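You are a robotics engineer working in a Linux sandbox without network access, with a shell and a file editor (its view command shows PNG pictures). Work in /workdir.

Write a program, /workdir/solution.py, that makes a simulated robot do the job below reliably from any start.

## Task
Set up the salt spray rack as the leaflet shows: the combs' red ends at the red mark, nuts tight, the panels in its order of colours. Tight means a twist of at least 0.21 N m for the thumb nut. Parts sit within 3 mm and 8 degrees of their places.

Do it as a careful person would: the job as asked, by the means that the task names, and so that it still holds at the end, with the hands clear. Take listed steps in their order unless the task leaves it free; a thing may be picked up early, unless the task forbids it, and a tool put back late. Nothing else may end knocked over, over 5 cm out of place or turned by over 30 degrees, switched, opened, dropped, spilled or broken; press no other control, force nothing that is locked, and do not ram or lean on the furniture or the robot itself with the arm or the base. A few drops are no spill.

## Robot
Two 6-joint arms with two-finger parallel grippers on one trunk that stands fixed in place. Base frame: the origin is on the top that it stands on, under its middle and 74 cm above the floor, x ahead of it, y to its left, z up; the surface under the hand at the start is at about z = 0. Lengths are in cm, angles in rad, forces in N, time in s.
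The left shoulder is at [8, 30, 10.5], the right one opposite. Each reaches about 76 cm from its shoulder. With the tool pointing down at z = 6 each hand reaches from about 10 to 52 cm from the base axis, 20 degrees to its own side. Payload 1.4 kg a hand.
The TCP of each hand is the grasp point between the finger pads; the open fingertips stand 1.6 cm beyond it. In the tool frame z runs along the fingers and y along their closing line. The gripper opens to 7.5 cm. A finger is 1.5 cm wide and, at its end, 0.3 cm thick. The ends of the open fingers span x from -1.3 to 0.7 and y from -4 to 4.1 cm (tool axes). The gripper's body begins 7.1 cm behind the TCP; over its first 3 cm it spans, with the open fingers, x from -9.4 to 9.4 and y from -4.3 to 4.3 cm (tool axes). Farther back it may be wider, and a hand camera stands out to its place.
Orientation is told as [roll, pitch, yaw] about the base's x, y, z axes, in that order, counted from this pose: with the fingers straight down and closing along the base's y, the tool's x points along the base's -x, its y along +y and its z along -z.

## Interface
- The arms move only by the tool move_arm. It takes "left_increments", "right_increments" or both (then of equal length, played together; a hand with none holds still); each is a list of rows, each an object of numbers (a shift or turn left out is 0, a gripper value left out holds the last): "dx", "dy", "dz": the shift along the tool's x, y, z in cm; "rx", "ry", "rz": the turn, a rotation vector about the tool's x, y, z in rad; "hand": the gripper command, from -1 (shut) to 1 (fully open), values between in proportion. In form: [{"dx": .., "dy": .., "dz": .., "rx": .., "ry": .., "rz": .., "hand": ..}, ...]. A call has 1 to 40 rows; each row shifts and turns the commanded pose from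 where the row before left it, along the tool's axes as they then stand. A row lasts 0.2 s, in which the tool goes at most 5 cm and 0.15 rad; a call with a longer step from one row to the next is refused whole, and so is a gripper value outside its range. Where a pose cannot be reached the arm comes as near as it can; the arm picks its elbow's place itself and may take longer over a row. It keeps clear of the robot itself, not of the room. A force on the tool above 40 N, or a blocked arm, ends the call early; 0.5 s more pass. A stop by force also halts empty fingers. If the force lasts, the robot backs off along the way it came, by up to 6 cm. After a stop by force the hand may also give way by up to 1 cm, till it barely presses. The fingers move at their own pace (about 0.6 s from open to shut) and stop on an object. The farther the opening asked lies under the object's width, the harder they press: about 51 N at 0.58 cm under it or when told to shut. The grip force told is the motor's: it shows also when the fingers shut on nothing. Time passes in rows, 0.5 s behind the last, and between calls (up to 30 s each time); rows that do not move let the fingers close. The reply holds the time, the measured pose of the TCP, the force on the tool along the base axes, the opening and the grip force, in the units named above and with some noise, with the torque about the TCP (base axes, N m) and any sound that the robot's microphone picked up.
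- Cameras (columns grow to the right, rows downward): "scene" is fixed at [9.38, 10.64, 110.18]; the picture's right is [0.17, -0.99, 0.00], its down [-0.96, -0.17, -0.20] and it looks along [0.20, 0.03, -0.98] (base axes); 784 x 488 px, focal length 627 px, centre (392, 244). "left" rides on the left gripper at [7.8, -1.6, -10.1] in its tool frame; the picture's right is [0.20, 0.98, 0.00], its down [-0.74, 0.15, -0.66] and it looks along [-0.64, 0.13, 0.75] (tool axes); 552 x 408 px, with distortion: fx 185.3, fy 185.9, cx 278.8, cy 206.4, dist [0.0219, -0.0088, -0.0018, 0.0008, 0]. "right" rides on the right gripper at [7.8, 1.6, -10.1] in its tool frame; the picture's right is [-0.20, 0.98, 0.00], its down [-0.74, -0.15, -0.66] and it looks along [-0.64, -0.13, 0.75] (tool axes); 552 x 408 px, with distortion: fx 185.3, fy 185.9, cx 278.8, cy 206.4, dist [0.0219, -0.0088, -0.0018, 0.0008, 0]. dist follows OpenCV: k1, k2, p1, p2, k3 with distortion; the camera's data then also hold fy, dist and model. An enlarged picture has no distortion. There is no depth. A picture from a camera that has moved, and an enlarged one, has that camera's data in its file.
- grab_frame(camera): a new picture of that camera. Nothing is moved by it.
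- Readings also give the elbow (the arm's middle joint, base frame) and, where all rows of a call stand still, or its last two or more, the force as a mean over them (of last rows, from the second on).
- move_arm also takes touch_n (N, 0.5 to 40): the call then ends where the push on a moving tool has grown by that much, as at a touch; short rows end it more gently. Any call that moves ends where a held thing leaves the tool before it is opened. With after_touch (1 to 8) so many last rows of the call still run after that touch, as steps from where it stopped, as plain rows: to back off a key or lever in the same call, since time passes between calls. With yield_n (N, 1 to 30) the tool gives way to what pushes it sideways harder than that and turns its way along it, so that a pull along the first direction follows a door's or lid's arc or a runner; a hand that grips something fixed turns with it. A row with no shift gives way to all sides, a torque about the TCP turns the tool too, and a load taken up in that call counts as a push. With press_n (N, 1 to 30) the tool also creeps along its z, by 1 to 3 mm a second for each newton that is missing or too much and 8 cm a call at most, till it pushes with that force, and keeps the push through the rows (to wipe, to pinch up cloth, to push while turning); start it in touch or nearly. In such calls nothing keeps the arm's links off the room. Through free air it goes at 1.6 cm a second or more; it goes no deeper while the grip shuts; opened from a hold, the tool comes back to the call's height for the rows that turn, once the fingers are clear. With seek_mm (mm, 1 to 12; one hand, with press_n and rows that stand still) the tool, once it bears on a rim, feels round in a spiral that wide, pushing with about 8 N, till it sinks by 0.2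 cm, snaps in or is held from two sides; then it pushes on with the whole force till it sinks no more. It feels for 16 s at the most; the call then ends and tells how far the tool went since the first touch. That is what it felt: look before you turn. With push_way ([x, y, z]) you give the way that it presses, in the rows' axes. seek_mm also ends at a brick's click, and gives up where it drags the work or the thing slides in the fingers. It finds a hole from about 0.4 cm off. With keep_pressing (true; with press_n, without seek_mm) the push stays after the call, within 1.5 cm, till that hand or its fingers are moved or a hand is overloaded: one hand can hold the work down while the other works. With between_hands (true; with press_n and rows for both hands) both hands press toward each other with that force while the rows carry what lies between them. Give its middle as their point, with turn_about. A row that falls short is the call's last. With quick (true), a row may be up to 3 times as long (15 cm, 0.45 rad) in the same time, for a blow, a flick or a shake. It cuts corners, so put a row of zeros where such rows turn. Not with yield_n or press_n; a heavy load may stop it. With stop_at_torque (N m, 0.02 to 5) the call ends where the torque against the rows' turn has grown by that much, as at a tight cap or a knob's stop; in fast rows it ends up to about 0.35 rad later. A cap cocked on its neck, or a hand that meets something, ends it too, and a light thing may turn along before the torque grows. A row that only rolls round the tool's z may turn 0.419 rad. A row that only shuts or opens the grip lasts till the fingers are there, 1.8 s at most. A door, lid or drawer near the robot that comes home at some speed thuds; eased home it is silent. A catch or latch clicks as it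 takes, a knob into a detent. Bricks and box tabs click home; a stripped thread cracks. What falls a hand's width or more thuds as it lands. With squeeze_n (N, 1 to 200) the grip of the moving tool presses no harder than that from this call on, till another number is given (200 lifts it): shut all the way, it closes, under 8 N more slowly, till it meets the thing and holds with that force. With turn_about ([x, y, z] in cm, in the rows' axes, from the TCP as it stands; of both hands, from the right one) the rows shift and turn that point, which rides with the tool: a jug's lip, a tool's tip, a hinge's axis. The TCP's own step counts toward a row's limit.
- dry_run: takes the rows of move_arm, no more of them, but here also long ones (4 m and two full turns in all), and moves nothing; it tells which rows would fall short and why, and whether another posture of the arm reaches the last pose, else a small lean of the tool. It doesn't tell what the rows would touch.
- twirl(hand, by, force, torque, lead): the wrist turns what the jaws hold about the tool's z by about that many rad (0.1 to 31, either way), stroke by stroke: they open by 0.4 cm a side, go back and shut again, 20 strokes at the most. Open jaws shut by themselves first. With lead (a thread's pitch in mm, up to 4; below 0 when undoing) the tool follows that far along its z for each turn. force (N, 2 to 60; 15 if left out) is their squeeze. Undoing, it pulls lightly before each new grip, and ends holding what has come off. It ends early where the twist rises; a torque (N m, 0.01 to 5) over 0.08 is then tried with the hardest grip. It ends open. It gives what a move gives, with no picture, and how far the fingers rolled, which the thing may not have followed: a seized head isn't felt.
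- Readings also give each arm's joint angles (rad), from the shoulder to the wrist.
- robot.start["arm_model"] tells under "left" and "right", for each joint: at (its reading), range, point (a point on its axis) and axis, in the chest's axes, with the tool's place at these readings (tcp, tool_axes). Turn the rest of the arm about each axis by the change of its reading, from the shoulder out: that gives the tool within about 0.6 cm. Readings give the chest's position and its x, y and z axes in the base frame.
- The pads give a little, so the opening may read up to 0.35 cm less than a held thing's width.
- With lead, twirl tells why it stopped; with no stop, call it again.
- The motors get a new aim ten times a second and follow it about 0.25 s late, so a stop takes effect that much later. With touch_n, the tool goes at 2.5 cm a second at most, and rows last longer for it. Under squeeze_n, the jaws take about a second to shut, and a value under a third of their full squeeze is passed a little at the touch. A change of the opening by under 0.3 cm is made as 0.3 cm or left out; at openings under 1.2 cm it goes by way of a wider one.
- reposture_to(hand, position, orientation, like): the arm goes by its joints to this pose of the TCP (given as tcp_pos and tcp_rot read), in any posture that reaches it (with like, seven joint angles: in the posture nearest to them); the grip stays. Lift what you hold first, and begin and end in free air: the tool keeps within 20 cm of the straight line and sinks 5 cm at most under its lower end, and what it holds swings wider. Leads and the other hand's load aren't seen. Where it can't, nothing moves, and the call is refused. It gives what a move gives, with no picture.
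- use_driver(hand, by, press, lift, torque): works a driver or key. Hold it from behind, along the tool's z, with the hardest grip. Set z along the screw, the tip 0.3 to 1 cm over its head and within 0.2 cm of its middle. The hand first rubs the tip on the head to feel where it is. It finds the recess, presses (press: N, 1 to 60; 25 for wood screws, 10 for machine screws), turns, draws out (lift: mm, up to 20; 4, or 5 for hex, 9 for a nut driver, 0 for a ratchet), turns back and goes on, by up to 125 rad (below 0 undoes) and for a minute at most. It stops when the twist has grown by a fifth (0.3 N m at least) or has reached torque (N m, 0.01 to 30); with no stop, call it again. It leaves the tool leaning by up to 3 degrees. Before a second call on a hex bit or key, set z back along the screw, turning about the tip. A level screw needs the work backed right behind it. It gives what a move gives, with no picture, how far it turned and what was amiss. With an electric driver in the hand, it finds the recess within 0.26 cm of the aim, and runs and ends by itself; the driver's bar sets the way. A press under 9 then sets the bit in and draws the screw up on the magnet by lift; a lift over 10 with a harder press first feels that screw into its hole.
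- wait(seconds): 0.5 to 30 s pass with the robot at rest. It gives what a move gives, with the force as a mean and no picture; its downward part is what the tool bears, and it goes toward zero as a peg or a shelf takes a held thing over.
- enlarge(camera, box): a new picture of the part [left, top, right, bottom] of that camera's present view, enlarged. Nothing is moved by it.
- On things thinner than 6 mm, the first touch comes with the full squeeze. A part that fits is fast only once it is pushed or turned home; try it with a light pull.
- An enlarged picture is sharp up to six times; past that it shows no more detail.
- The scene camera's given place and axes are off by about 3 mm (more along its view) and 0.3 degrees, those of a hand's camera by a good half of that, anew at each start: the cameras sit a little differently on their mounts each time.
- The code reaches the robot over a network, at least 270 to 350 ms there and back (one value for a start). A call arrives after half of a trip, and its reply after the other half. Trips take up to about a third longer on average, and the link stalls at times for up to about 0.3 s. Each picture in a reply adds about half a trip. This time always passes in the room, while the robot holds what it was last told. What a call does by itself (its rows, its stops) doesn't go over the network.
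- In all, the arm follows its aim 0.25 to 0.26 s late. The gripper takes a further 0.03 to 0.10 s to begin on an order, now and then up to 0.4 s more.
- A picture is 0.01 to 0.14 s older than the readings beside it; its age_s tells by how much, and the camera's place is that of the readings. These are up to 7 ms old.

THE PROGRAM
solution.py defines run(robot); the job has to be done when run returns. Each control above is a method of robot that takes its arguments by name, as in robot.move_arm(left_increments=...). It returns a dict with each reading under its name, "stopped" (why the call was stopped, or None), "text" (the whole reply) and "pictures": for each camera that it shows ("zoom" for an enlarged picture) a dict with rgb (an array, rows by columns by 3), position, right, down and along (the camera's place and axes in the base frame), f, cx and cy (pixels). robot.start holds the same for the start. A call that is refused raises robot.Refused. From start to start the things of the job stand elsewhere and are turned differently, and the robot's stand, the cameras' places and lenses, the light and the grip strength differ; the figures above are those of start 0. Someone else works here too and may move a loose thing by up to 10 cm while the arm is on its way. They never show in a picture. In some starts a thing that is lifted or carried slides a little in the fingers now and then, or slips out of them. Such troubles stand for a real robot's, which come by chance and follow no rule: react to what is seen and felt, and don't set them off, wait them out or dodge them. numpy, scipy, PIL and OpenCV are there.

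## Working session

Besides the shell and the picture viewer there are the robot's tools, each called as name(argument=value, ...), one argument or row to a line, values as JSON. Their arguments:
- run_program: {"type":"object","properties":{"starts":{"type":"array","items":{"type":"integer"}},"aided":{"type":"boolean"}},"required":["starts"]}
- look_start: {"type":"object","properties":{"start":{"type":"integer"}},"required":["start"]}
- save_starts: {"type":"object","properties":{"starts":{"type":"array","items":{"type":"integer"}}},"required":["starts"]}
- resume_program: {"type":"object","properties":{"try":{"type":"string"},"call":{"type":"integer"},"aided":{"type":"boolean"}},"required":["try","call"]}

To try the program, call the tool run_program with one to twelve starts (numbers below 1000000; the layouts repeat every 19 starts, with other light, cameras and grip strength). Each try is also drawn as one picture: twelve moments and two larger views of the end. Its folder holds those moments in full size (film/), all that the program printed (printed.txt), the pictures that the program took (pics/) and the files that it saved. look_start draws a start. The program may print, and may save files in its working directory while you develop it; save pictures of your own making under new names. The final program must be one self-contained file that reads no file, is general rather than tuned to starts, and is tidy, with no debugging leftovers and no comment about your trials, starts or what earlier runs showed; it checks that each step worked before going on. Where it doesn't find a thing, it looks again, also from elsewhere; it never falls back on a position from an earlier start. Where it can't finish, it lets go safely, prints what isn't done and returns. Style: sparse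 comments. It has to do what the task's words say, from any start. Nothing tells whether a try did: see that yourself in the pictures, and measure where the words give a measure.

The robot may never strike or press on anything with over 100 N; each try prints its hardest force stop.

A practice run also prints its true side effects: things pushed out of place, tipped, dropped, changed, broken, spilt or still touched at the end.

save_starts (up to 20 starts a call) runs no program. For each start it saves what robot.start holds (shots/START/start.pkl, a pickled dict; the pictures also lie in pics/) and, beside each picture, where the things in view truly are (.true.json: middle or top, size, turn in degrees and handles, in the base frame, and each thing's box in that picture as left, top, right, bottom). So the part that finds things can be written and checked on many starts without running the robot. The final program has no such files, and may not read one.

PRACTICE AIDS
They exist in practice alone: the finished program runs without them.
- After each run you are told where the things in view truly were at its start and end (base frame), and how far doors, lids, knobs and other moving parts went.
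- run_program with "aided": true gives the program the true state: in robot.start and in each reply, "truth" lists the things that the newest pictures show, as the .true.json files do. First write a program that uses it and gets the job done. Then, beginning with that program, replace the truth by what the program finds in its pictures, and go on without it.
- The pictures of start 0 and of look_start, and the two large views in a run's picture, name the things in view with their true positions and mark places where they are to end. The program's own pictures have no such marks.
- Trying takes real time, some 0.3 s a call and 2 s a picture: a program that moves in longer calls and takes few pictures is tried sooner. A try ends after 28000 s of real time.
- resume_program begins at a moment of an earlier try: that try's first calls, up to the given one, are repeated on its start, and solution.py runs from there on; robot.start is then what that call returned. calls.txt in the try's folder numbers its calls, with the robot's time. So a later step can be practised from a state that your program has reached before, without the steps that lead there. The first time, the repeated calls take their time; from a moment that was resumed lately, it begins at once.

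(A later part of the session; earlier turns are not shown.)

```bash
cd /workdir; ls; wc -l src/*; ls dev; ls runs | tail -30; cat dev/build.sh
```

```text
dev
pics
runs
shots
solution.py
src
start0
view
worlds
    96 src/p0_geom.py
   245 src/p1_arm.py
   301 src/p2_shapes.py
   284 src/p3_vision.py
   340 src/p4_world.py
   153 src/p5_plan.py
   291 src/p6_grips.py
   671 src/p7_job.py
  2381 total
__pycache__
a1.py
a2.py
a3.py
a4.py
a5.py
a6.py
a7.py
a8.py
a9.py
b1.py
b2.py
build.sh
c1.py
cal.pkl
cfg.py
dims.py
dr1.py
dr2.py
dr3.py
dr4.py
dr5.py
dr6.py
ds.py
e1.py
e10.py
e11.py
e12.py
e13.py
e14.py
e15.py
e16.py
e17.py
e18.py
e19.py
e2.py
e20.py
e21.py
e22.py
e23.py
e24.py
e25.py
e3.py
e4.py
e5.py
e6.py
e7.py
e8.py
e9.py
ed.py
f1.py
fake.py
fin.py
fv.py
g1.py
g2.py
gn.py
gn2.py
gn3.py
gn4.py
harness.py
hist.py
k.py
kin0.py
lg.sh
lk.py
m1.py
m2.py
m3.py
m4.py
mkworlds.py
mos.py
ortho.py
pk.py
sheet.py
slide.py
t1.py
t10.py
t11.py
t12.py
t13.py
t14.py
t15.py
t16.py
t2.py
t3.py
t4.py
t5.py
t6.py
t7.py
t8.py
t9.py
top.py
v0.py
views.pkl
viz.py
why.py
025_start13
026_start12
026_start13
026_start4
027_start0
027_start10
027_start13
027_start16
027_start4
027_start9
028_start10
029_start10
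030_start10
031_start10
032_start4
033_start4
034_start19
034_start20
034_start21
034_start22
034_start23
034_start25
034_start27
034_start28
034_start29
034_start31
034_start32
034_start35
035_start0
036_start25
#!/bin/bash
cd /workdir/src; cat p[0-9]_*.py > /tmp/t.py
if [ -n "$1" ]; then cat /tmp/t.py /workdir/dev/harness.py /workdir/dev/$1 > /workdir/solution.py; fi
```

```bash
cd /workdir; cat src/p7*
```

```text
# ---------------------------------------------------------------- the job

COLOURS = {"red": (0.6, 0, -1.1), "blue": (-0.3, 0.38, -1.0), "green": (-0.55, -0.3, -0.75),
           "gold": (0.1, -0.45, -0.7), "silver": (-0.1, -0.02, -0.7), "black": (-0.05, -0.03, -1.35)}

THREAD, PITCH, TIGHT = 0.7, 0.125, 0.35
NUT_GRIP, NUT_OPENING, NUT_STEP = 2.45, 3.7, 0.13


def name_colours(tints):
    """Gives six tints one name each, or None if that is in doubt."""
    if tints[:, 3].min() < 40:
        return None
    cost = (((tints[:, None, :3] / tints[:, None, 3:] - np.array(list(COLOURS.values()))) * [1, 1, 0.5]) ** 2).sum(2)
    orders = np.array(list(itertools.permutations(range(6))))
    totals = cost[np.arange(6), orders].sum(1)
    best, second = np.argsort(totals)[:2]
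    return [list(COLOURS)[i] for i in orders[best]] if totals[second] - totals[best] > 0.06 else None


def around(point, radius):
    return point + box(-radius, radius, -radius, radius, -0.5 * radius, 0.5 * radius)


def moved(shape, A, B):
    corners = np.vstack(shape.corners)
    return norm(apply(A, corners) - apply(B, corners), axis=1).max()


class Job:
    def __init__(self, robot):
        self.robot, self.world = robot, World(robot)
        self.arms, self.base = self.world.arms, self.world.base
        self.placed, self.order, self.turning = {}, None, None

    # ------------------------------------------------------------ moving

    def travel(self, arm, q):
        for _ in range(4):
            arm.resync()
            room = Room(self.world, arm)
            try:
                arm.follow(room.paced(room.route(arm.q, q)))
            except Barred:
                continue
            if np.abs(arm.q - q).max() < 2.5 * DEG:
                return
        raise Trouble(f"the {arm.name} arm does not get there")

    def glide(self, arm, poses, step=0.8, learn=False):
        """Moves the tool along straight lines through some poses."""
        arm.resync()
        rows, last = [], arm.true_tool()
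        for pose in poses:
            d = untwist(inv(last) @ pose)
            count = int(max(norm(d[:3]), 12 * norm(d[3:])) / step) + 1
            rows += [blend(last, pose, t) for t in np.arange(1, count + 1) / count]
            last = pose
        Q, room = arm.reach(np.array(rows))
        if room[-1] < -0.03:
            raise Trouble(f"out of reach of the {arm.name} arm")
        arm.follow(np.clip(Q, LOW, HIGH), learn)

    def stand_off(self, arm, pose, distances):
        """Goes to the first of the poses at these distances that is in reach and clear."""
        Q, room = arm.reach(np.array([pose(d) for d in distances]))
        clear = Room(self.world, arm).clearance(Q, 1.0)
        good = np.flatnonzero((room > 0.01) & (clear >= clear[-1] - 0.05))
        if not len(good):
            raise Trouble(f"out of reach of the {arm.name} arm")
        self.travel(arm, Q[good[0]])
        return distances[good[0]]

    def park(self, arm):
        if np.abs(arm.q - REST).max() > 0.06:
            self.travel(arm, REST)

    # ------------------------------------------------------------ looking

    def look(self, camera, points=None, things=None, handled=None):
        picture = self.world.shoot(camera, points)
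        seen = self.world.review(picture, things, handled)
        if things is None:
            if not self.world.surveyed:
                self.world.measure_table(picture)
            self.world.search_all(picture)
        return seen

    def viewpoint(self, point):
        """An empty arm and joint angles from which its camera sees a point well."""
        options = []
        for arm in self.arms:
            if not arm.held:
                Q = RNG.uniform([-1.7, -0.9, -0.8, -1.3, -0.7, -1.8], [1.7, 0.9, 1.0, -0.15, 0.7, 1.8], (8000, 6))
                T = arm.true_tool(Q)
                Y = apply(inv(T @ arm.camera.local), point[None])[:, 0]
                U, rise = arm.camera.lens.pixels(Y), unit((T @ arm.camera.local)[:, :3, 3] - point)[:, 2]
                good = (Y[:, 2] > 10) & (np.abs(U - [276, 105]) < [150, 60]).all(1) & (T[:, 2, 3] > 14)
                cost = np.abs(norm(Y, axis=1) - 24) + 15 * np.abs(rise - 0.8) + RNG.uniform(0, 12, len(Q))
                best = np.flatnonzero(good)[np.argsort(cost[good])[:30]]
                if len(best):
                    options += [(cost[i], arm, Q[i]) for i in best[Room(self.world, arm).clearance(Q[best]) > 3]]
        for _, arm, q in sorted(options, key=first):
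            pose = arm.true_tool(q) @ arm.camera.local
            if not self.world.cover(arm.camera, pose=pose).hides(apply(inv(pose), point[None] + 3 * UP))[0]:
                return arm, q
        return min(options, key=first)[1:] if options else None

    def look_at(self, point, radius):
        choice = self.viewpoint(point)
        if choice is None:
            return self.look(self.world.cameras["scene"], around(point, 2 * radius))
        arm, q = choice
        if not self.world.other(arm).held:
            self.park(self.world.other(arm))
        if not arm.held:
            arm.open(OPEN)
        self.travel(arm, q)
        seen = self.look(arm.camera)
        return {**seen, **{t: s for t, s in self.look(arm.camera, around(point, radius)).items() if s is not None}}

    def look_round(self, wanted, tries):
        """Looks from here and there, most of all where little has been seen, till these things are found."""
        world = self.world
        for _ in range(tries):
            unsure = [t for t in wanted if t.known and t.sightings < 2]
            if unsure:
                self.look_at(unsure[0].pose[:3, 3], 10)
            elif all(t.known for t in wanted):
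                return
            else:
                odds = world.interest ** 2 * world.over_table(world.cells)
                self.look_at(world.cells[RNG.choice(len(odds), p=odds / odds.sum())], 12)

    def survey(self):
        world, scene = self.world, self.world.cameras["scene"]
        for arm in self.arms:
            arm.resync()
            arm.follow([arm.q + [0, -0.15, -0.1, 0, 0, 0], REST])
        self.look(scene)
        for y in np.linspace(world.table[0] + 25, world.table[1] - 25, 3):
            self.look(scene, box(5, 58, y - 20, y + 20, 0, 5))
        for arm in self.arms:
            for swing in (-0.85, 0, 0.85):
                q = REST + [swing * arm.side, 0, 0, 0, 0, 0]
                if Room(world, arm).clearance(q)[0] > 2 and (swing <= 0 or abs(world.table[arm.side > 0]) > 60):
                    self.travel(arm, q)
                    self.look(arm.camera)
            self.park(arm)
        self.look_round(world.things, 14)
        world.surveyed = True

    def colour_order(self):
        """Reads the leaflet's row of panels from the red end, and names the panels."""
        world, panels = self.world, self.world.all(PANEL)
        for _ in range(8):
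            order, names = name_colours(world.leaflet.tints), name_colours(np.array([p.tints[0] for p in panels]))
            if order and names:
                for panel, name in zip(panels, names):
                    panel.colour = name
                self.order = [panels[names.index(colour)] for colour in order]
                return
            self.look_round([world.leaflet, world.block], 10)
            thing, point = (world.block, 6 * UP) if order else (world.leaflet, LEAFLET.patches[3][0])
            if thing.known:
                self.look_at(apply(thing.pose, point[None])[0], 10)
        raise Trouble("the colours cannot be told")

    # ------------------------------------------------------------ taking

    def grasp(self, thing, way):
        world, arm, handling = self.world, way.arm, HANDLING[thing.shape]
        approach, planned = handling.twins[way.twin] @ handling.approaches[way.family], thing.pose

        def goal(back):
            return thing.pose @ approach @ shift(z=-back)

        def check(seen):
            if True not in seen and thing.known and not isinstance(thing.parent, Arm):
                world.doubt(thing)
            if True not in seen or not thing.known or moved(thing.shape, planned, thing.pose) > 1.3:
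                raise Trouble(f"the {thing} is not where it was")

        def close_look():
            return self.look(arm.camera, around(goal(-1)[:3, 3], 3.5), [thing]).get(thing)

        def settle(back):
            return arm.settle(arm.reach(goal(back))[0], shift(z=0.8), np.array([0.12, 0.09, 0.12, 0.02, 0.03, 0.02]), 4)

        arm.open(way.opening)
        back = self.stand_off(arm, goal, (7, 5, BACK))
        check([self.look(arm.camera).get(thing), thing.known and close_look()])
        above = goal(BACK)
        try:
            tight = way.opening - handling.spans[way.family] < 1.5
            self.glide(arm, [goal(back - 0.7), goal(2.5 if tight else 1.5)], learn=True)
            check([close_look() is not False])
            if tight:
                settle(2.5)
            self.glide(arm, [goal(0)], 0.5)
            if settle(0) > 4:
                raise Trouble(f"the fingers do not get round the {thing}")
            arm.shut(handling.squeeze)
            if abs(arm.width + 0.1 - handling.widths[way.family]) > 0.45:
                raise Trouble(f"the fingers missed the {thing}")
        except Trouble:
            arm.open(way.opening)
            if (inv(above) @ arm.true_tool())[2, 3] > 0.5:
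                self.glide(arm, [above])
            raise
        slip = untwist(inv(goal(0)) @ arm.true_tool()) * [1, 0, 1, 0, 1, 0]
        G, thing.last, thing.home = handling.grips[way.family], thing.pose, (thing.parent, thing.local)
        A = adjoint(G @ shift(z=0.8))
        world.put(thing, arm, inv(G @ twist(slip)), A @ spread([0.15, 0.03, 0.15], [1, 2, 1]) @ A.T)
        arm.held, arm.family = thing, way.family

    def find_again(self, arm, thing):
        """Seeks a part around its supposed place, with ever more leeway."""
        frame = np.vstack([around(corner, 2) for corner in apply(thing.pose, np.vstack(thing.shape.corners))])
        return any(self.world.observe(self.world.shoot(arm.camera, points), thing, LEEWAYS) for points in (frame, None))

    def check_hold(self, arm):
        if not self.find_again(arm, arm.held):
            raise Trouble(f"the {arm.held} is not seen in the hand")

    def pick(self, thing, way):
        self.park(self.world.other(way.arm))
        lift = lift_of(thing)
        self.grasp(thing, way)
        self.glide(way.arm, [shift(*lift) @ way.arm.true_tool()], 0.6)
        self.check_hold(way.arm)

    def let_go(self, arm, thing):
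        """Opens as wide as there is room for, and draws back."""
        arm.held = None
        poses = arm.true_tool() @ shift(z=-np.array([0, 1, 2, BACK]))
        room, Q = Room(self.world, arm, without=thing), arm.reach(poses)[0]
        width = min(arm.width, HANDLING[thing.shape].widths.max()) + 0.1
        gaps = [gap for gap in (2.8, 2.0, 1.2) if room.clearance(Q, 1.0, width + gap).min() > 0.35]
        arm.open(width + max(gaps, default=LET_GO))
        self.glide(arm, poses[-1:])

    def hand_over(self, thing, pose, way):
        giver = thing.parent
        self.park(way.arm)
        self.travel(giver, giver.reach(pose)[0])
        self.check_hold(giver)
        self.world.passing = True
        try:
            self.grasp(thing, way)
            self.let_go(giver, thing)
            self.check_hold(way.arm)
        finally:
            self.park(giver if way.arm.held else way.arm)
            self.world.passing = False

    # ------------------------------------------------------------ setting down

    def offset(self, thing, place):
        """A part's pose in its place's frame, turned to the nearest pose that looks the same."""
        M = inv(frame_of(place)) @ thing.pose
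        if thing.shape.round:
            return M @ rz(-np.arctan2(M[1, 0] - M[0, 1], M[0, 0] + M[1, 1]))
        return max(M @ np.array(thing.shape.twins), key=np.trace)

    def heights(self, thing, place):
        """How far the corners of a part's underside are above where they belong."""
        return (apply(self.offset(thing, place), thing.shape.feet) - thing.shape.feet)[:, 2]

    def seated(self, thing, place, within=0.25):
        M = self.offset(thing, place)
        if thing.shape is FUNNEL:
            return norm((M @ shift(z=4))[:3, 3] - 4 * UP) < within + 0.25 and norm(untwist(M)[3:]) < 5 * DEG
        return (norm(M[:2, 3]) < within + (0 if thing.shape is PANEL else 0.15) and norm(untwist(M)[3:]) < 6 * DEG
                and abs(self.heights(thing, place).max()) < within + 0.3 * (M[2, 3] < 0))

    def watch(self, arm, thing, place, width=1.0):
        """Close looks at a part and its seat."""
        things = [place.parent, *self.world.children(place.parent), *([thing] if thing.parent is arm else [])]
        F = frame_of(place) @ shift(z=place.depth)
        spots = {COMB: [(-11, 0, 1, 5), (11, 0, 1, 5)], PANEL: [(0, 0, 1.5, 5)], FUNNEL: [(0, 0, 1.5, 5)]}
        seen = [self.look(arm.camera, around(apply(F, np.array([s[:3]]))[0], width * s[3]), things, thing)
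                for s in spots.get(thing.shape, [(0, 0, 0, 4.5)])]
        return any(s.get(thing) for s in seen)

    def steer(self, arm, thing, place, goal, looks):
        """Corrects the arm, and looks again while that takes much, till the part in hand is at its goal."""
        tolerance = HANDLING[thing.shape].tolerance
        for _ in range(max(looks, 1)):
            if looks and not self.watch(arm, thing, place):
                self.check_hold(arm)
            frame = inv(goal()) @ frame_of(place) @ shift(z=(inv(frame_of(place)) @ goal() @ thing.local)[2, 3])
            error = np.abs(untwist(inv(arm.true_tool() @ frame) @ goal() @ frame) / tolerance).max()
            arm.settle(arm.reach(goal())[0], frame, 0.8 * tolerance)
            if error < 2.5:
                return

    def bring(self, arm, thing, place, twin):
        """Carries a part to just above its seat; returns the tool's pose for any height of the part."""
        def goal(height):
            return frame_of(place) @ shift(z=height) @ twin @ inv(thing.local)

        self.park(self.world.other(arm))
        planned = frame_of(place)
        above = self.stand_off(arm, goal, place.depth + np.array([4, 2.5, 1.2]))
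        seen = self.look(arm.camera)
        if not seen.get(thing):
            self.check_hold(arm)
        if place.parent:
            if not place.parent.known or seen.get(place.parent) is False or moved(thing.shape, planned, frame_of(place)) > 1.3:
                raise Trouble(f"the {place.parent} is not where it was")
            self.watch(arm, thing, place, 1 if thing.shape is COMB else 1.8)
        self.glide(arm, [goal(above - 0.5), goal(place.depth + 0.55)], 0.6, learn=True)
        return goal

    def set_down(self, thing, place, twin):
        arm, world = thing.parent, self.world
        self.glide(arm, [self.bring(arm, thing, place, twin)(-0.15)], 0.3)
< truncated lines 321-346 >
...* min(0.015 * attempt, 0.1)
            arm.follow([start], learn=False)
        raise Trouble(f"the {thing} does not go into its place")

    def touching(self, arm, thing, place):
        """Where a part rests on its seat's rim. The camera judges distance worst, but the height is known."""
        before = self.world.snapshot()
        self.world.loosen(thing, spread(0.1, 0.3))
        self.watch(arm, thing, place)
        sight = unit((thing.pose - arm.camera.pose)[:3, 3]) @ frame_of(place)[:3, :3]
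        high = np.clip(self.heights(thing, place).mean() - place.depth, -0.2, 0.2)
        miss = self.offset(thing, place)[:2, 3] - sight[:2] * high / min(sight[2], -0.6)
        self.world.restore(before)
        return miss

    def push_home(self, arm, thing, place, goal):
        """Goes down step by step as long as the part follows; True if it ends in its seat."""
        slides = thing.shape is PANEL
        across = shift(*frame_of(place)[:3, :2] @ (np.clip(self.offset(thing, place)[:2, 3], -0.1, 0.1) * [1, not slides]))
        lowest = 0.4 if slides else -0.3
        for step in itertools.count(0.9, 0.4):
            height = self.offset(thing, place)[2, 3]
            self.glide(arm, [across @ goal(max(height - step, lowest))], 0.3)
            if height - step < lowest or self.offset(thing, place)[2, 3] > height - 0.25:
                break
        if slides:
            return self.line_up(arm, thing, place, lambda height: across @ goal(height))
        for further in (0.7, 0):
            self.world.loosen(thing, 0.1 * self.world.slack(thing))
            arm.travel += 0.1
            self.watch(arm, thing, place)
            if self.seated(thing, place, 0.6 if thing.shape is BAR else 0.25):
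                return True
            if further:
                self.glide(arm, [across @ goal(max(self.offset(thing, place)[2, 3] - 1.2, -further))], 0.3)
        return False

    def line_up(self, arm, panel, slot, goal):
        """Slides a panel to the middle of its slot, just off the bottom, and lets it down till it bears."""
        self.watch(arm, panel, slot)
        level = max(self.offset(panel, slot)[2, 3] + 0.1, 0.35)
        if level > 1.8:
            return False
        for attempt in range(5):
            if abs(self.offset(panel, slot)[1, 3]) < 0.07 + 0.02 * attempt:
                break
            arm.settle(arm.reach(goal(level))[0], panel.local, np.array([0.2, 0.05, 0.15, DEG, 2 * DEG, 2 * DEG]), 5)
            self.watch(arm, panel, slot)
        while (height := self.offset(panel, slot)[2, 3]) > -0.05:
            arm.follow([arm.q + arm.lowering(arm.q, panel.local[None, :3, 3], min(height + 0.2, 0.45))], learn=False)
            if self.offset(panel, slot)[2, 3] > height - 0.2:
                break
        return True

    def insert(self, thing, place, twin):
        arm = thing.parent
        goal = self.bring(arm, thing, place, twin)
        try:
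            for _ in range(3):
                self.enter(arm, thing, place, goal)
                if self.push_home(arm, thing, place, goal):
                    return self.leave(arm, thing, place)
                self.draw_out(arm, thing, place, 0.5)
            raise Trouble(f"the {thing} does not go down in its place")
        except Trouble:
            if arm.held:
                self.draw_out(arm, thing, place, 1.2)
            raise

    def draw_out(self, arm, thing, place, clear):
        rise = place.depth + clear - self.offset(thing, place)[2, 3]
        self.glide(arm, [shift(*frame_of(place)[:3, 2] * rise) @ arm.true_tool()], 0.4)

    def leave(self, arm, thing, place):
        world = self.world
        arm.relax()
        world.attach(thing, place.parent)
        if thing.shape is PANEL:
            lean = 2.8 * DEG * (place.parent is self.base)  # it leans on by the play of its slot
            pose = place.pose @ shift(-lean, self.offset(thing, place)[1, 3]) @ ry(lean)
            world.put(thing, place.parent, pose, spread([0.05, 0.08, 0.04], [0.3, 0.7, 0.4]))
        else:
            fall = 0.06 + abs(self.offset(thing, place)[2, 3]) * (thing.shape is not NUT)
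            world.loosen(thing, spread([0.06, 0.06, fall], {COMB: 0.2, FUNNEL: 3}.get(thing.shape, 2)))
        if thing.shape is NUT:
            arm.held, self.turning = None, (arm, thing)
            return
        self.let_go(arm, thing)
        if not self.watch(arm, thing, place) and not self.find_again(arm, thing):
            world.forget(thing)
            raise Trouble(f"the {thing} is not seen in its place")

    # ------------------------------------------------------------ nuts

    def sweep(self, arm, nut, place):
        """The turns about the stud, in clockwise order, through which the hand is clear down to the last stroke."""
        angles = np.arange(0, 2 * np.pi, NUT_STEP)
        Q, room = arm.reach(frame_of(place) @ shift(z=NUT_GRIP - THREAD) @ rz(angles) @ DOWN)
        clear = Room(self.world, arm, without=nut, partner=REST).clearance(Q, 1.0, NUT_OPENING)
        order = np.argsort(-Q[:, 5])
        good = ((room > 0.04) & (clear > 0.02))[order]
        runs = [run for run in np.split(np.arange(len(order)), np.flatnonzero(np.diff(good)) + 1) if good[run[0]]]
        return angles[order[max(runs, key=len)]] if runs else []

    def twist_on(self, arm, Q, friction):
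        """One stroke, in small steps from the first resistance on; returns the twist and how far it turned."""
        start = arm.q
        try:
            arm.follow(Q[1:], learn=False, stop_at_torque=0.15)
        except Stopped:
            if arm.width < 2:
                raise
        twists = [0.0, arm.torque[2] - friction]
        for q in Q[Q[:, 5] < arm.q[5] - 0.5 * NUT_STEP]:
            if np.mean(twists[-2:]) >= TIGHT:
                break
            arm.follow([q], learn=False)
            twists.append(arm.torque[2] - friction)
        return np.mean(twists[-2:]), start[5] - arm.q[5]

    def free_nut(self):
        if self.turning:
            self.let_go(*self.turning)
            self.turning = None

    def tighten(self, nut, place):
        def grips(angles, lower=0.0):
            return frame_of(place) @ shift(z=self.offset(nut, place)[2, 3] + NUT_GRIP - lower) @ rz(angles) @ DOWN

        def near(arm):
            return self.turning == (arm, nut)

        arm, angles = max(((a, self.sweep(a, nut, place)) for a in self.arms), key=lambda s: len(s[1]) + 15 * near(s[0]) * (len(s[1]) > 6))
        if len(angles) < 4:
            raise Trouble("there is no room to turn the nut")
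        if not near(arm) or np.abs(arm.reach(grips(angles))[0] - arm.q).max(1).min() > 0.15:
            self.free_nut()
        arm.open(NUT_OPENING)
        if not self.turning:
            self.park(self.world.other(arm))
            self.stand_off(arm, lambda back: grips(angles[-1], -back), (BACK, 2.0))
            self.look(arm.camera)
            self.watch(arm, nut, place)
            self.glide(arm, [grips(angles[-1])], 0.5)
        total, frictions, self.turning = 0.0, [0.12], (arm, nut)
        for stroke in itertools.count():
            arm.resync()
            Q = arm.reach(grips(angles, -0.1))[0]
            arm.follow(Q[max(np.abs(Q - arm.q).max(1).argmin(), 1)::-1], learn=False)
            frictions.append(-arm.torque[2])
            if stroke % 3 == 0:
                self.world.loosen(nut, spread([0.02, 0.02, 0.1], 0.3))
                self.watch(arm, nut, place)
            arm.settle(arm.reach(grips(angles[0]))[0], shift(z=1.3), np.array([0.15, 0.2, 0.15, 0.03, 0.03, 0.1]), 4)
            arm.shut(200)
            if abs(arm.width - 2.7) > 0.3:
                raise Trouble("the fingers missed the nut")
            caught = self.offset(nut, place)[2, 3] < -0.3 and total < 45
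            twist, turned = self.twist_on(arm, arm.reach(grips(angles, 0 if caught else 0.15))[0], max(np.median(frictions), 0.1))
            total += turned
            nut.local = shift(z=-min(turned * PITCH / (2 * np.pi), max(self.offset(nut, place)[2, 3] + THREAD, 0))) @ nut.local
            arm.relax(NUT_OPENING)
            if twist >= TIGHT or total > 70:
                break
        self.free_nut()
        self.world.loosen(nut, spread([0.02, 0.02, 0.15], 0.3))
        self.watch(arm, nut, place)
        if twist < TIGHT or self.offset(nut, place)[2, 3] > 0.3 - THREAD:
            raise Trouble("the nut is not tight on its bar")

    # ------------------------------------------------------------ the steps

    def sits(self, thing, place):
        if not thing.known or isinstance(thing.parent, Arm):
            return False
        if thing.shape is NUT:
            return norm(self.offset(thing, place)[:2, 3]) < 0.4 and -1 < self.offset(thing, place)[2, 3] < 0.4
        return self.seated(thing, place, 0.22 if thing.shape is PANEL else 0.3)

    def advance(self, parts, place, chance):
        """Makes the next move that brings one of some equal parts nearer to a place."""
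        self.free_nut()
        self.look_round([self.base], 10)
        if not any(t.known for t in parts):
            self.look_round(parts, 10)
        if not self.base.known or not any(t.known for t in parts):
            raise Trouble(f"the base or a {parts[0]} is not found")
        thing, plan = next_move(self.world, parts, place, list(self.placed), chance)
        if not plan:
            raise Trouble(f"no way to bring the {thing} to its place")
        self.carry_out(thing, plan)

    def carry_out(self, thing, plan):
        _, way, (where, how) = plan
        if not isinstance(thing.parent, Arm):
            self.pick(thing, way)
        elif isinstance(how, Way):
            self.hand_over(thing, where, how)
        elif where.parent:
            self.insert(thing, where, how)
        else:
            self.set_down(thing, where, how)

    def put_aside(self):
        for arm in self.arms:
            if arm.held and (plan := Planner(self.world, arm.held, 0.5).aside(arm.held.last[:3, 3])):
                self.carry_out(arm.held, plan)

    def deliver(self, parts, place):
        troubles = 0
        for move in range(30):
            try:
                for thing in parts:
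                    if self.sits(thing, place):
                        if thing.shape is NUT:
                            self.tighten(thing, place)
                        self.placed[thing] = place
                        return
                if troubles > 2:
                    troubles = 0
                    self.put_aside()
                self.advance(parts, place, 0.2 + 0.3 * max(move - 1, 0))
            except Trouble as trouble:
                print("trying anew:", trouble)
                self.recover()
                troubles = troubles + 1 if any(arm.held for arm in self.arms) else 0
        raise Trouble(f"a {parts[0]} could not be put in its place")

    def recover(self):
        """Finds out what the hands still hold, and looks for what is lost."""
        for _ in range(3):
            try:
                self.free_nut()
                for arm in self.arms:
                    thing = arm.held
                    if thing and thing.parent is not arm:
                        self.let_go(arm, thing)
                    elif thing and not self.holds(arm):
                        print(f"the {thing} has left the hand")
                        self.seek_fallen(arm, thing)
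                if not all(t.known for t in self.world.things):
                    self.look(self.world.cameras["scene"])
                    self.look_round([t for t in self.world.things if t.last is not None], 3)
                return
            except Trouble as trouble:
                print("trying anew:", trouble)

    def seek_fallen(self, arm, thing):
        """Looks first in the slot or socket that the part came from, then on the table."""
        world, fell, (parent, local) = self.world, thing.pose, thing.home
        arm.held = None
        if isinstance(parent, Thing) and parent.known and norm((parent.pose @ local - fell)[:3, 3]) < 9:
            world.put(thing, parent, local, spread(0.1, 1.5))
            if self.find_again(arm, thing):
                return
        world.put(thing, None, fell, spread(1, 1))
        world.forget(thing)
        self.look(arm.camera)

    def holds(self, arm):
        arm.play([arm.command])
        return arm.width > max(HANDLING[arm.held.shape].widths[arm.family] - 0.6, 0.04)

    def fit_all(self, shape):
        for pose in SEATS[shape]:
            if not any(np.allclose(p.pose, pose) for p in self.placed.values()):
                self.deliver([t for t in self.world.all(shape) if t not in self.placed], Place(self.base, pose, HANDLING[shape].depth))

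    def fit_panels(self):
        """Fills the slots from the far end, but leaves for later a panel that is hard to get at."""
        while waiting := [(p, Slot(self.world, x)) for p, x in zip(self.order, SLOTS) if p not in self.placed]:
            options = []
            for panel, slot in waiting[::-1]:
                plan = panel.known and self.base.known and Planner(self.world, panel, 0.2).plan(slot)
                options.append((plan[0] if plan else np.inf, panel, slot))
                if options[-1][0] < 6:
                    break
            _, panel, slot = min(options, key=first)
            self.deliver([panel], slot)

    def inspect(self):
        """Looks at the rack from here and there, and strikes off the parts that do not sit well."""
        for x in (-6, 6):
            self.look_at(apply(self.base.pose, np.array([[x, -1, 5]]))[0], 12)
        for thing, place in list(self.placed.items()):
            if thing.shape in (PANEL, FUNNEL) and not self.sits(thing, place):
                print(f"the {thing} does not sit well")
                del self.placed[thing]

    def missing(self):
        return [t for t in self.world.things if t.shape in HANDLING and not (t in self.placed and self.sits(t, self.placed[t]))]

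    def work(self):
        if not self.world.surveyed:
            self.survey()
        if not self.order:
            self.colour_order()
        for _ in range(3):
            for shape in (COMB, BAR, NUT):
                self.fit_all(shape)
            self.fit_panels()
            for shape in (CYLINDER, FUNNEL):
                self.fit_all(shape)
            self.inspect()
            if all(t in self.placed for t in self.missing()):
                return

    def stand_down(self):
        for _ in range(3):
            try:
                self.put_aside()
                for arm in self.arms:
                    self.park(arm)
                return
            except Trouble:
                self.recover()


def run(robot):
    job = Job(robot)
    try:
        job.work()
    except Trouble as trouble:
        print("giving up:", trouble)
    job.stand_down()
    print("not done: " + ", ".join(map(str, job.missing())) if job.missing() else "the rack is set up")
```

```bash
cd /workdir; sed -n 318,350p src/p7*; cat src/p6*
```

```text
    def set_down(self, thing, place, twin):
        arm, world = thing.parent, self.world
        self.glide(arm, [self.bring(arm, thing, place, twin)(-0.15)], 0.3)
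        pose = frame_of(place) @ twin
        pose[:2, 3] = thing.pose[:2, 3]
        world.put(thing, None, pose, world.on_table(thing.shape, pose, 0.3, 2))
        arm.relax()
        self.let_go(arm, thing)
        self.look(arm.camera)

    def enter(self, arm, thing, place, goal):
        """Feels for the seat's mouth, and aims anew by where the part is seen to touch."""
        feet, aim, drifts = apply(thing.local, thing.shape.feet), np.zeros(2), []
        sunk = {CYLINDER: 0.33, FUNNEL: 0.3}.get(thing.shape, 0.17)

        def hover():
            q = arm.reach(shift(*frame_of(place)[:3, :2] @ aim) @ goal(place.depth))[0]
            return arm.true_tool(q - arm.lowering(q, feet, 0.3))

        for attempt in range(12):
            self.steer(arm, thing, place, hover, 0 if attempt % 4 else 4)
            aimed = aim + ((thing.pose - hover() @ thing.local)[:3, 3] @ frame_of(place)[:3, :2])
            start, drop = arm.q, self.offset(thing, place)[2, 3] - place.depth + 0.45 + sunk
            arm.follow([start + arm.lowering(start, feet.mean(0)[None], drop)], learn=False)
            heights = self.heights(thing, place)
            if heights.max() < place.depth - sunk or heights.min() < 0.05:
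                return
            drifts.append(self.touching(arm, thing, place) - aimed)
            aim = np.clip(-np.mean(drifts[-3:], 0), -0.4, 0.4) + RNG.normal(size=2) * min(0.015 * attempt, 0.1)
            arm.follow([start], learn=False)
        raise Trouble(f"the {thing} does not go into its place")

    def touching(self, arm, thing, place):


# ---------------------------------------------------------------- grips

class Handling:
    """How a part is held and set in: its grips (tool poses in its frame), and how deep and exact its seat is."""

    def __init__(self, shape, squeeze, depth, tolerance, relays):
        self.shape, self.squeeze, self.depth = shape, squeeze, depth
        self.tolerance = np.array(tolerance) * np.repeat([1, DEG], 3)
        self.relays = np.array([shape.rests[i] for i in relays])
        self.twins = rz(np.arange(0, 360, 15) * DEG) if shape.round else np.array(shape.twins)
        self.rows = []

    def add(self, frame, width, pitches, beyond, cost=0.0, per_pitch=0.3, final=180, skews=(0,)):
        """Grips that close along the frame's y, with its origin so far beyond the TCP.

        Those pitched by more than final cannot set the part in; skewed fingers turn it as they shut."""
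        hand = arm_balls(0, min(width + 1.0, OPEN))
        hand = hand[hand[:, 4] == 6]
        for pitch, flip in itertools.product(pitches, (0,) if self.shape.round else (0, np.pi)):
            G = ry(pitch * DEG) @ rz(flip) @ DOWN @ shift(z=-beyond)
            X = apply(frame @ G, hand[:, :3])
            if min(((X @ S[:, :3].T + S[:, 3]).max(1) - hand[:, 3]).min() for S in self.shape.solids) > 0.1:
                self.rows += [(frame @ G, frame @ rz(skew * DEG) @ G, width, width + abs(skew) / 25,
                               cost + per_pitch * abs(pitch) / 30 + abs(skew) / 7, 0 if abs(pitch) <= final else np.inf)
                              for skew in skews]
        self.grips, self.approaches, self.widths, self.spans, self.costs, self.final = map(np.array, zip(*self.rows))


def make_handling():
    comb = Handling(COMB, 200, 0.5, (0.07, 0.05, 0.12, 1.5, 0.4, 0.15), [0])
    for x in (-9, -6, -3, -1.5, 0, 1.5, 3, 6, 9):
        comb.add(shift(x, 0, 2.05), 1.2, range(-40, 41, 10), 0.7, 0.04 * x * x, 0.5, final=180 if abs(x) < 7 else -1)
    for x, k in itertools.product((-7, -3, 3, 7), (-1, 1)):
        comb.add(shift(x, 0, 1.6) @ rx(k * np.pi / 2), 3.2, range(-30, 31, 15), 1.35, 2 + 0.04 * x * x, final=-1)
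    bar = Handling(BAR, 200, 2.5, (0.07, 0.07, 0.15, 1.2, 1.2, 1.5), [0])
    for y, (beyond, cost) in itertools.product((-2.6, -1.5, -0.75, 0, 0.75, 1.5, 2.6), ((1.37, 0), (1.6, 0.6))):
        bar.add(shift(y=y) @ rz(np.pi / 2), 2.0, range(-40, 41, 10), beyond, cost + 0.3 * abs(y), 0.5,
                skews=(0,) if cost or abs(y) == 0.75 else (-25, 0, 25))
    for y in (-2, 0, 2):
        bar.add(shift(y=y) @ ry(np.pi / 2) @ rz(np.pi / 2), 1.0, range(-45, 46, 15), 1.2, 2, final=-1)
    nut = Handling(NUT, 200, 0.8, (0.05, 0.05, 0.12, 1.0, 1.0, 4), [0, 1, 2])
    nut.add(shift(z=1.1), 2.8, range(-180, 180, 15), 1.1, 0, 0.5, final=0)
    nut.add(shift(z=0.8) @ rx(np.pi / 2), 1.6, (0,), 1.0, 2, final=-1)
    cylinder = Handling(CYLINDER, 25, 0.55, (0.06, 0.06, 0.12, 1.0, 1.0, 4), [0])
    for z, cost in ((8.4, 0), (7, 0.2), (5.5, 0.5), (3, 1)):
        cylinder.add(shift(z=z), 2.9, range(-130, 131, 10), 0.3, cost, 0.2)
    funnel = Handling(FUNNEL, 15, 4.4, (0.2, 0.2, 0.25, 1.2, 1.2, 4), [2])
    funnel.add(shift(z=7.4), 5.8, range(-180, 180, 5), 0.5, 0, 0.2)
    funnel.add(shift(z=1.8), 0.8, [k * p for k in (-1, 1) for p in range(80, 181, 20)], 0.9, 1, 0, final=-1)
    panel = Handling(PANEL, 200, 2.55, (0.06, 0.1, 0.15, 0.8, 1.0, 0.7), [])
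    for y, z, cost in ((0, 8.7, 0), (1.1, 8.7, 0.1), (2.2, 8.7, 0.3), (2.8, 7.8, 1), (2.2, 7, 0.6), (2.2, 5, 1), (2.2, 2.5, 2)):
        for k in (-1, 1) if y else (1,):
            pitches = [p for p in range(-176, 180, 8) if np.sin(p * DEG) * -k * y / 3.5 + np.cos(p * DEG) * (z - 5) / 5 > 0.3]
            panel.add(shift(0, k * y, z) @ rz(np.pi / 2), 0.2, pitches, 0.7, cost, 0.2)
    panel.add(shift(z=9), 7.0, range(-50, 51, 10), 0.7, 14, 0.2)
    return {h.shape: h for h in (comb, bar, nut, cylinder, funnel, panel)}


HANDLING = make_handling()
BACK, LET_GO = 3.5, 0.6
Place = namedtuple("Place", "parent pose depth")
Way = namedtuple("Way", "cost arm family twin opening")


class Slot:
    """A panel's place, in line with the slots of both combs as these sit in their grooves."""

    def __init__(self, world, x):
        self.parent, self.depth, self.combs, self.x = world.base, HANDLING[PANEL].depth, world.all(COMB), x

    @property
    def pose(self):
        a, b = (np.clip(c.local[0, 3], -0.15, 0.15) for c in sorted(self.combs, key=lambda c: -c.local[1, 3]))
        return shift(self.x + (a + b) / 2, STUD_Y, PLATE + 0.8) @ rz((b - a) / (GROOVES[0] - GROOVES[1])) @ ry(LEAN)


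def frame_of(place):
    return place.parent.pose @ place.pose if place.parent else place.pose


def lift_for(place):
    return (place.depth + 1.2) * frame_of(place)[:3, 2] if place.parent else 3 * UP


def lift_of(thing):
    """The shift that takes a thing clear of where it lies."""
    if isinstance(thing.parent, Thing):
        return (HANDLING[thing.shape].depth + 1.2) * thing.pose[:3, 2] * np.sign(thing.pose[2, 2])
    return 3 * UP


def strain(arm, T, lift):
    """Joint angles at, behind and above tool poses, and a cost for nearness to limits and for a low camera."""
    q, room = arm.reach(np.stack([T, T @ shift(z=-BACK), shift(*lift) @ T]))
    room, height = room.min(0), T[..., 2, :3] @ arm.camera.local[:3, 3]
    return q, np.where(room > 0.03, 1.2 * ramp(room, 0.3, 0.03) + 1.5 * ramp(height, 8, 0), np.inf)


def first(items):
    return items[0]


class Planner:
    """Finds the next move that brings a part toward its place: directly, by way of a rest or from hand to hand.

    A plan is its cost, the first grip and what is then to be done with the part."""

    def __init__(self, world, thing, chance):
        self.world, self.thing, self.chance = world, thing, chance
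        self.handling = HANDLING[thing.shape]
        self.grips = self.handling.grips.copy()
        self.holder = thing.parent if isinstance(thing.parent, Arm) else None
        if self.holder:
            self.grips[self.holder.family] = inv(thing.local)
        self.rooms = {arm: Room(world, arm, without=thing, partner=REST) for arm in world.arms}

    def ways(self, arm, pose, grips, spans, costs, lift, gaps, limit):
        """For each grip the cheapest way to use it on the part at a pose; costs only rank the grips."""
        families = np.flatnonzero(np.isfinite(costs))
        q, cost = strain(arm, (pose @ self.handling.twins)[:, None] @ grips[families], lift)
        rank = (cost + costs[families] - 0.4 * RNG.gumbel(size=cost.shape)).ravel()
        j, i = np.unravel_index(np.argsort(rank)[:min(limit, np.isfinite(rank).sum())], cost.shape)
        found = {}
        for gap, extra in gaps if len(i) else ():
            opening = np.minimum(spans[families[i]] + gap, OPEN)
            clear = np.min([self.rooms[arm].clearance(Q[j, i], 1.5, opening) for Q in q], 0)
            tight = 2 * ramp(clear, 1.0, 0.1) + 2 * ramp(self.rooms[arm].own_gap(q[0][j, i], opening), 2.0, 0.2)
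            total = cost[j, i] + extra + tight + self.chance * RNG.uniform(size=len(i))
            for k in np.flatnonzero(clear > 0.08):
                way = Way(total[k], arm, families[i[k]], j[k], opening[k])
                found[way.family] = min(way, found.get(way.family, way), key=first)
        return found

    def taking(self, arm, pose, costs, lift, limit):
        return self.ways(arm, pose, self.handling.approaches, self.handling.spans, costs, lift, ((2.0, 0), (1.1, 0.8)), limit)

    def leaving(self, arm, pose, costs, lift, limit):
        return self.ways(arm, pose, self.grips, self.handling.widths, costs, lift, ((LET_GO, 0),), limit)

    def costs(self, ways):
        costs = self.handling.costs + np.inf
        costs[list(ways)] = [w.cost + self.handling.costs[w.family] for w in ways.values()]
        return costs

    def starts(self, arm, costs, limit):
        if self.holder:
            return {arm.family: Way(0.0, arm, arm.family, 0, 0)} if arm is self.holder else {}
        return self.taking(arm, self.thing.pose, costs, lift_of(self.thing), limit)

    def plan(self, place):
        arms, h = self.world.arms, self.handling
        target, lift, options = frame_of(place), lift_for(place), [(np.inf, None, None)]
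        for limit in (200, 500, 1500):
            ends = {arm: self.leaving(arm, target, h.costs + h.final, lift, limit) for arm in arms}
            if self.holder:
                only = np.where(np.arange(len(h.costs)) == self.holder.family, h.final, np.inf)
                ends[self.holder].update(self.leaving(self.holder, target, only, lift, limit))
            for arm in arms:
                options += [(start.cost + ends[arm][f].cost + h.costs[f], start, (place, h.twins[ends[arm][f].twin]))
                            for f, start in self.starts(arm, self.costs(ends[arm]), limit // 2).items() if f in ends[arm]]
            if min(options, key=first)[0] > 6:
                starts = {arm: self.starts(arm, h.costs, limit) for arm in arms}
                options += self.relays(starts, ends, limit // 6)
                if min(options, key=first)[0] > 14 and self.thing.shape is not NUT:
                    for giver, taker in (arms, arms[::-1]):
                        options += self.handovers(starts[giver], ends[taker], 30 * limit)
            if len(options) > 1:
                return min(options, key=first)
        return None

    def aside(self, point):
        """A plan to put the part down well away from a point."""
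        starts = {arm: self.starts(arm, self.handling.costs, 400) for arm in self.world.arms}
        options = [(cost + extra + 8 * ramp(norm(frame_of(place)[:2, 3] - point[:2]), 18, 5), start, (place, rest @ twin))
                   for extra, place, rest in self.stopovers([starts], point)
                   for cost, start, twin in self.settings(starts, place, rest, 60)]
        return min(options, key=first, default=None)

    def draw(self, ways, size):
        costs = self.costs(ways)
        odds = np.exp(-0.7 * (costs - costs.min()))
        families = RNG.choice(len(costs), size, p=odds / odds.sum())
        return families, costs[families], RNG.integers(len(self.handling.twins), size=size)

    def holders(self):
        """Slots and sockets in which the part can wait, with what that costs."""
        world, shape = self.world, self.thing.shape
        places = []
        if shape is PANEL:
            places = [(4, Slot(world, x)) for x in SLOTS]
            places += [(8, Place(world.block, shift(x, 0, 0.6), 2.0)) for x in BLOCK_SLOTS]
        if shape is FUNNEL:
            places = [(3, Place(world.all(STAND)[0], shift(x, 0, 1.0), 3.8)) for x in (-4.5, 4.5)]
        taken = [t.pose[:3, 3] for t in world.all(shape) if t.known and not isinstance(t.parent, Arm)]
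        return [(cost, place, np.eye(4)) for cost, place in places
                if place.parent.known and all(norm(frame_of(place)[:3, 3] - p) > 2 for p in taken)]

    def stopovers(self, sides, avoid=None):
        """Places to put the part down that promise to suit the grips of all these sides."""
        h, balls, count = self.handling, self.thing.shape.balls, 700
        if not len(h.relays):
            return self.holders()
        y = np.clip(RNG.normal(size=count) * RNG.choice([10, 35], count), self.world.table[0] + 12, self.world.table[1] - 12)
        spots = shift(RNG.uniform(8, 50, count), y) @ rz(RNG.uniform(0, 2 * np.pi, count))
        rests = h.relays[RNG.integers(len(h.relays), size=count)]
        X = apply(spots @ rests, balls[:, :3])
        gap = self.rooms[self.world.arms[0]].gaps(X, balls[:, 3], 3.0)
        free = (gap > 1.5) & (X[..., 0].min(1) > 0) & (np.abs(X[..., 1]).max(1) < 75)
        for point, distance in [(arm.root, 9) for arm in self.world.arms] + [(avoid, 12)] * (avoid is not None):
            free &= norm(X[..., :2] - point[:2], axis=2).min(1) > distance
        spots, rests, crowding = spots[free], rests[free], ramp(gap[free], 3, 1.5)
        guess = crowding
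        for side in sides:
            least = np.full(len(spots), np.inf)
            for arm, ways in side.items():
                if ways and len(spots):
                    families, costs, twins = self.draw(ways, (len(spots), 20))
                    T = (spots @ rests)[:, None] @ h.twins[twins] @ self.grips[families]
                    least = np.minimum(least, (strain(arm, T, 3 * UP)[1] + costs).min(1))
            guess = guess + least
        return self.holders() + [(3 + crowding[k], Place(None, spots[k], 0.0), rests[k])
                                 for k in np.argsort(guess)[:min(8, np.isfinite(guess).sum())]]

    def settings(self, starts, place, rest, limit):
        h = self.handling
        for arm, ways in starts.items():
            costs = self.costs(ways) + (h.final if place.parent else 0)
            for family, way in self.leaving(arm, frame_of(place) @ rest, costs, lift_for(place), limit).items():
                yield way.cost + costs[family], ways[family], h.twins[way.twin]

    def relays(self, starts, ends, limit):
        for extra, place, rest in self.stopovers([starts, ends]):
            down = min(self.settings(starts, place, rest, limit), key=first, default=None)
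            up = [way.cost + self.costs(ways)[family] for arm, ways in ends.items() if down and ways for family, way
                  in self.taking(arm, frame_of(place) @ rest, self.costs(ways), lift_for(place), limit).items()]
            if up:
                yield extra + down[0] + min(up), down[1], (place, rest @ down[2])

    def handovers(self, starts, ends, count):
        if not starts or not ends:
            return
        giver, taker, h = next(iter(starts.values())).arm, next(iter(ends.values())).arm, self.handling
        (a, cost_a, _), (b, cost_b, twins) = self.draw(starts, count), self.draw(ends, count)
        Q = RNG.uniform([0.4, -0.6, -0.8, -1.6, -1.0, -1.7], [1.4, 0.7, 1.0, -0.25, 1.0, 1.7], (count, 6))
        A = giver.true_tool(Q * [-giver.side, 1, 1, 1, 1, 1])
        B = A @ inv(self.grips[a]) @ h.twins[twins] @ h.approaches[b]
        (qa, strain_a), (qb, strain_b) = strain(giver, A, 0 * UP), strain(taker, B, 0 * UP)
        cost = cost_a + cost_b + 0.5 * (strain_a + strain_b) + ramp(A[:, 2, 3], 20, 40)
        k = RNG.permutation(np.flatnonzero(np.isfinite(cost) & (A[:, 2, 3] > 14) & (h.spans == h.widths)[b]))[:count // 12]
        if not len(k):
            return
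        opening = np.minimum(h.widths[b[k]] + 2.0, OPEN)
        give, take, clear = self.rooms[giver], self.rooms[taker], np.full(len(k), 2.0)
        for i, j in ((0, 0), (0, 1), (1, 0)):
            n = np.flatnonzero(clear > 0.5)
            X = give.points(giver.true_frames(qa[i, k[n]]), h.widths[a[k[n]]] + 1.2)
            Y = take.points(taker.true_frames(qb[j, k[n]]), opening[n])
            clear[n] = np.minimum.reduce([clear[n], between(X, give.balls[:, 3], Y, take.balls[:, 3]),
                                          X[..., 2].min(1) - 6, Y[..., 2].min(1) - 6]) if len(n) else 0
        total = 8 + cost[k] + 3 * ramp(clear, 2, 0.5)
        for n in [n for n in np.argsort(total) if clear[n] > 0.5][:8]:
            i, carried = k[n], apply(A[k[n]] @ inv(self.grips[a[k[n]]]), h.shape.balls[:, :3])
            alone = [Room(self.world, arm, self.thing, partner=REST * [0, 3, 1, 1, 1, 1]).clearance(q[:2, i], 2.0).min()
                     for arm, q in ((giver, qa), (taker, qb))]
            if min(*alone, give.gaps(carried[None], h.shape.balls[:, 3], 2.0)[0]) > 1.5:
                yield total[n], starts[a[i]], (A[i], Way(0.0, taker, b[i], twins[i], opening[n]))


def next_move(world, parts, place, fixed, chance):
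    """A thing and a plan for it: the handiest of some equal parts, or else a loose thing that is in the way."""
    held = [arm.held for arm in world.arms if arm.held]
    if held and held[0] not in parts:
        return held[0], Planner(world, held[0], chance).aside(held[0].last[:3, 3])
    parts = held or [t for t in parts if t.known]
    plans = [(thing, plan) for thing in parts if (plan := Planner(world, thing, chance).plan(place))]
    if plans:
        return min(plans, key=lambda p: p[1][0])
    if held:
        return held[0], Planner(world, held[0], chance).aside(held[0].last[:3, 3])
    points = np.array([t.pose[:3, 3] for t in parts] + [frame_of(place)[:3, 3]])
    loose = [(norm(points - t.pose[:3, 3], axis=1).min(), t) for t in world.known()
             if t.shape in HANDLING and t.parent is None and t not in parts + fixed]
    for distance, other in sorted(loose, key=first)[:3]:
        pose, other.local = other.local, None
        helps = distance < 18 and any(Planner(world, thing, chance).plan(place) for thing in parts)
        other.local = pose
        if helps and (plan := Planner(world, other, chance).aside(pose[:3, 3])):
            return other, plan
    return parts[0], Planner(world, parts[0], chance).aside(parts[0].pose[:3, 3])
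```

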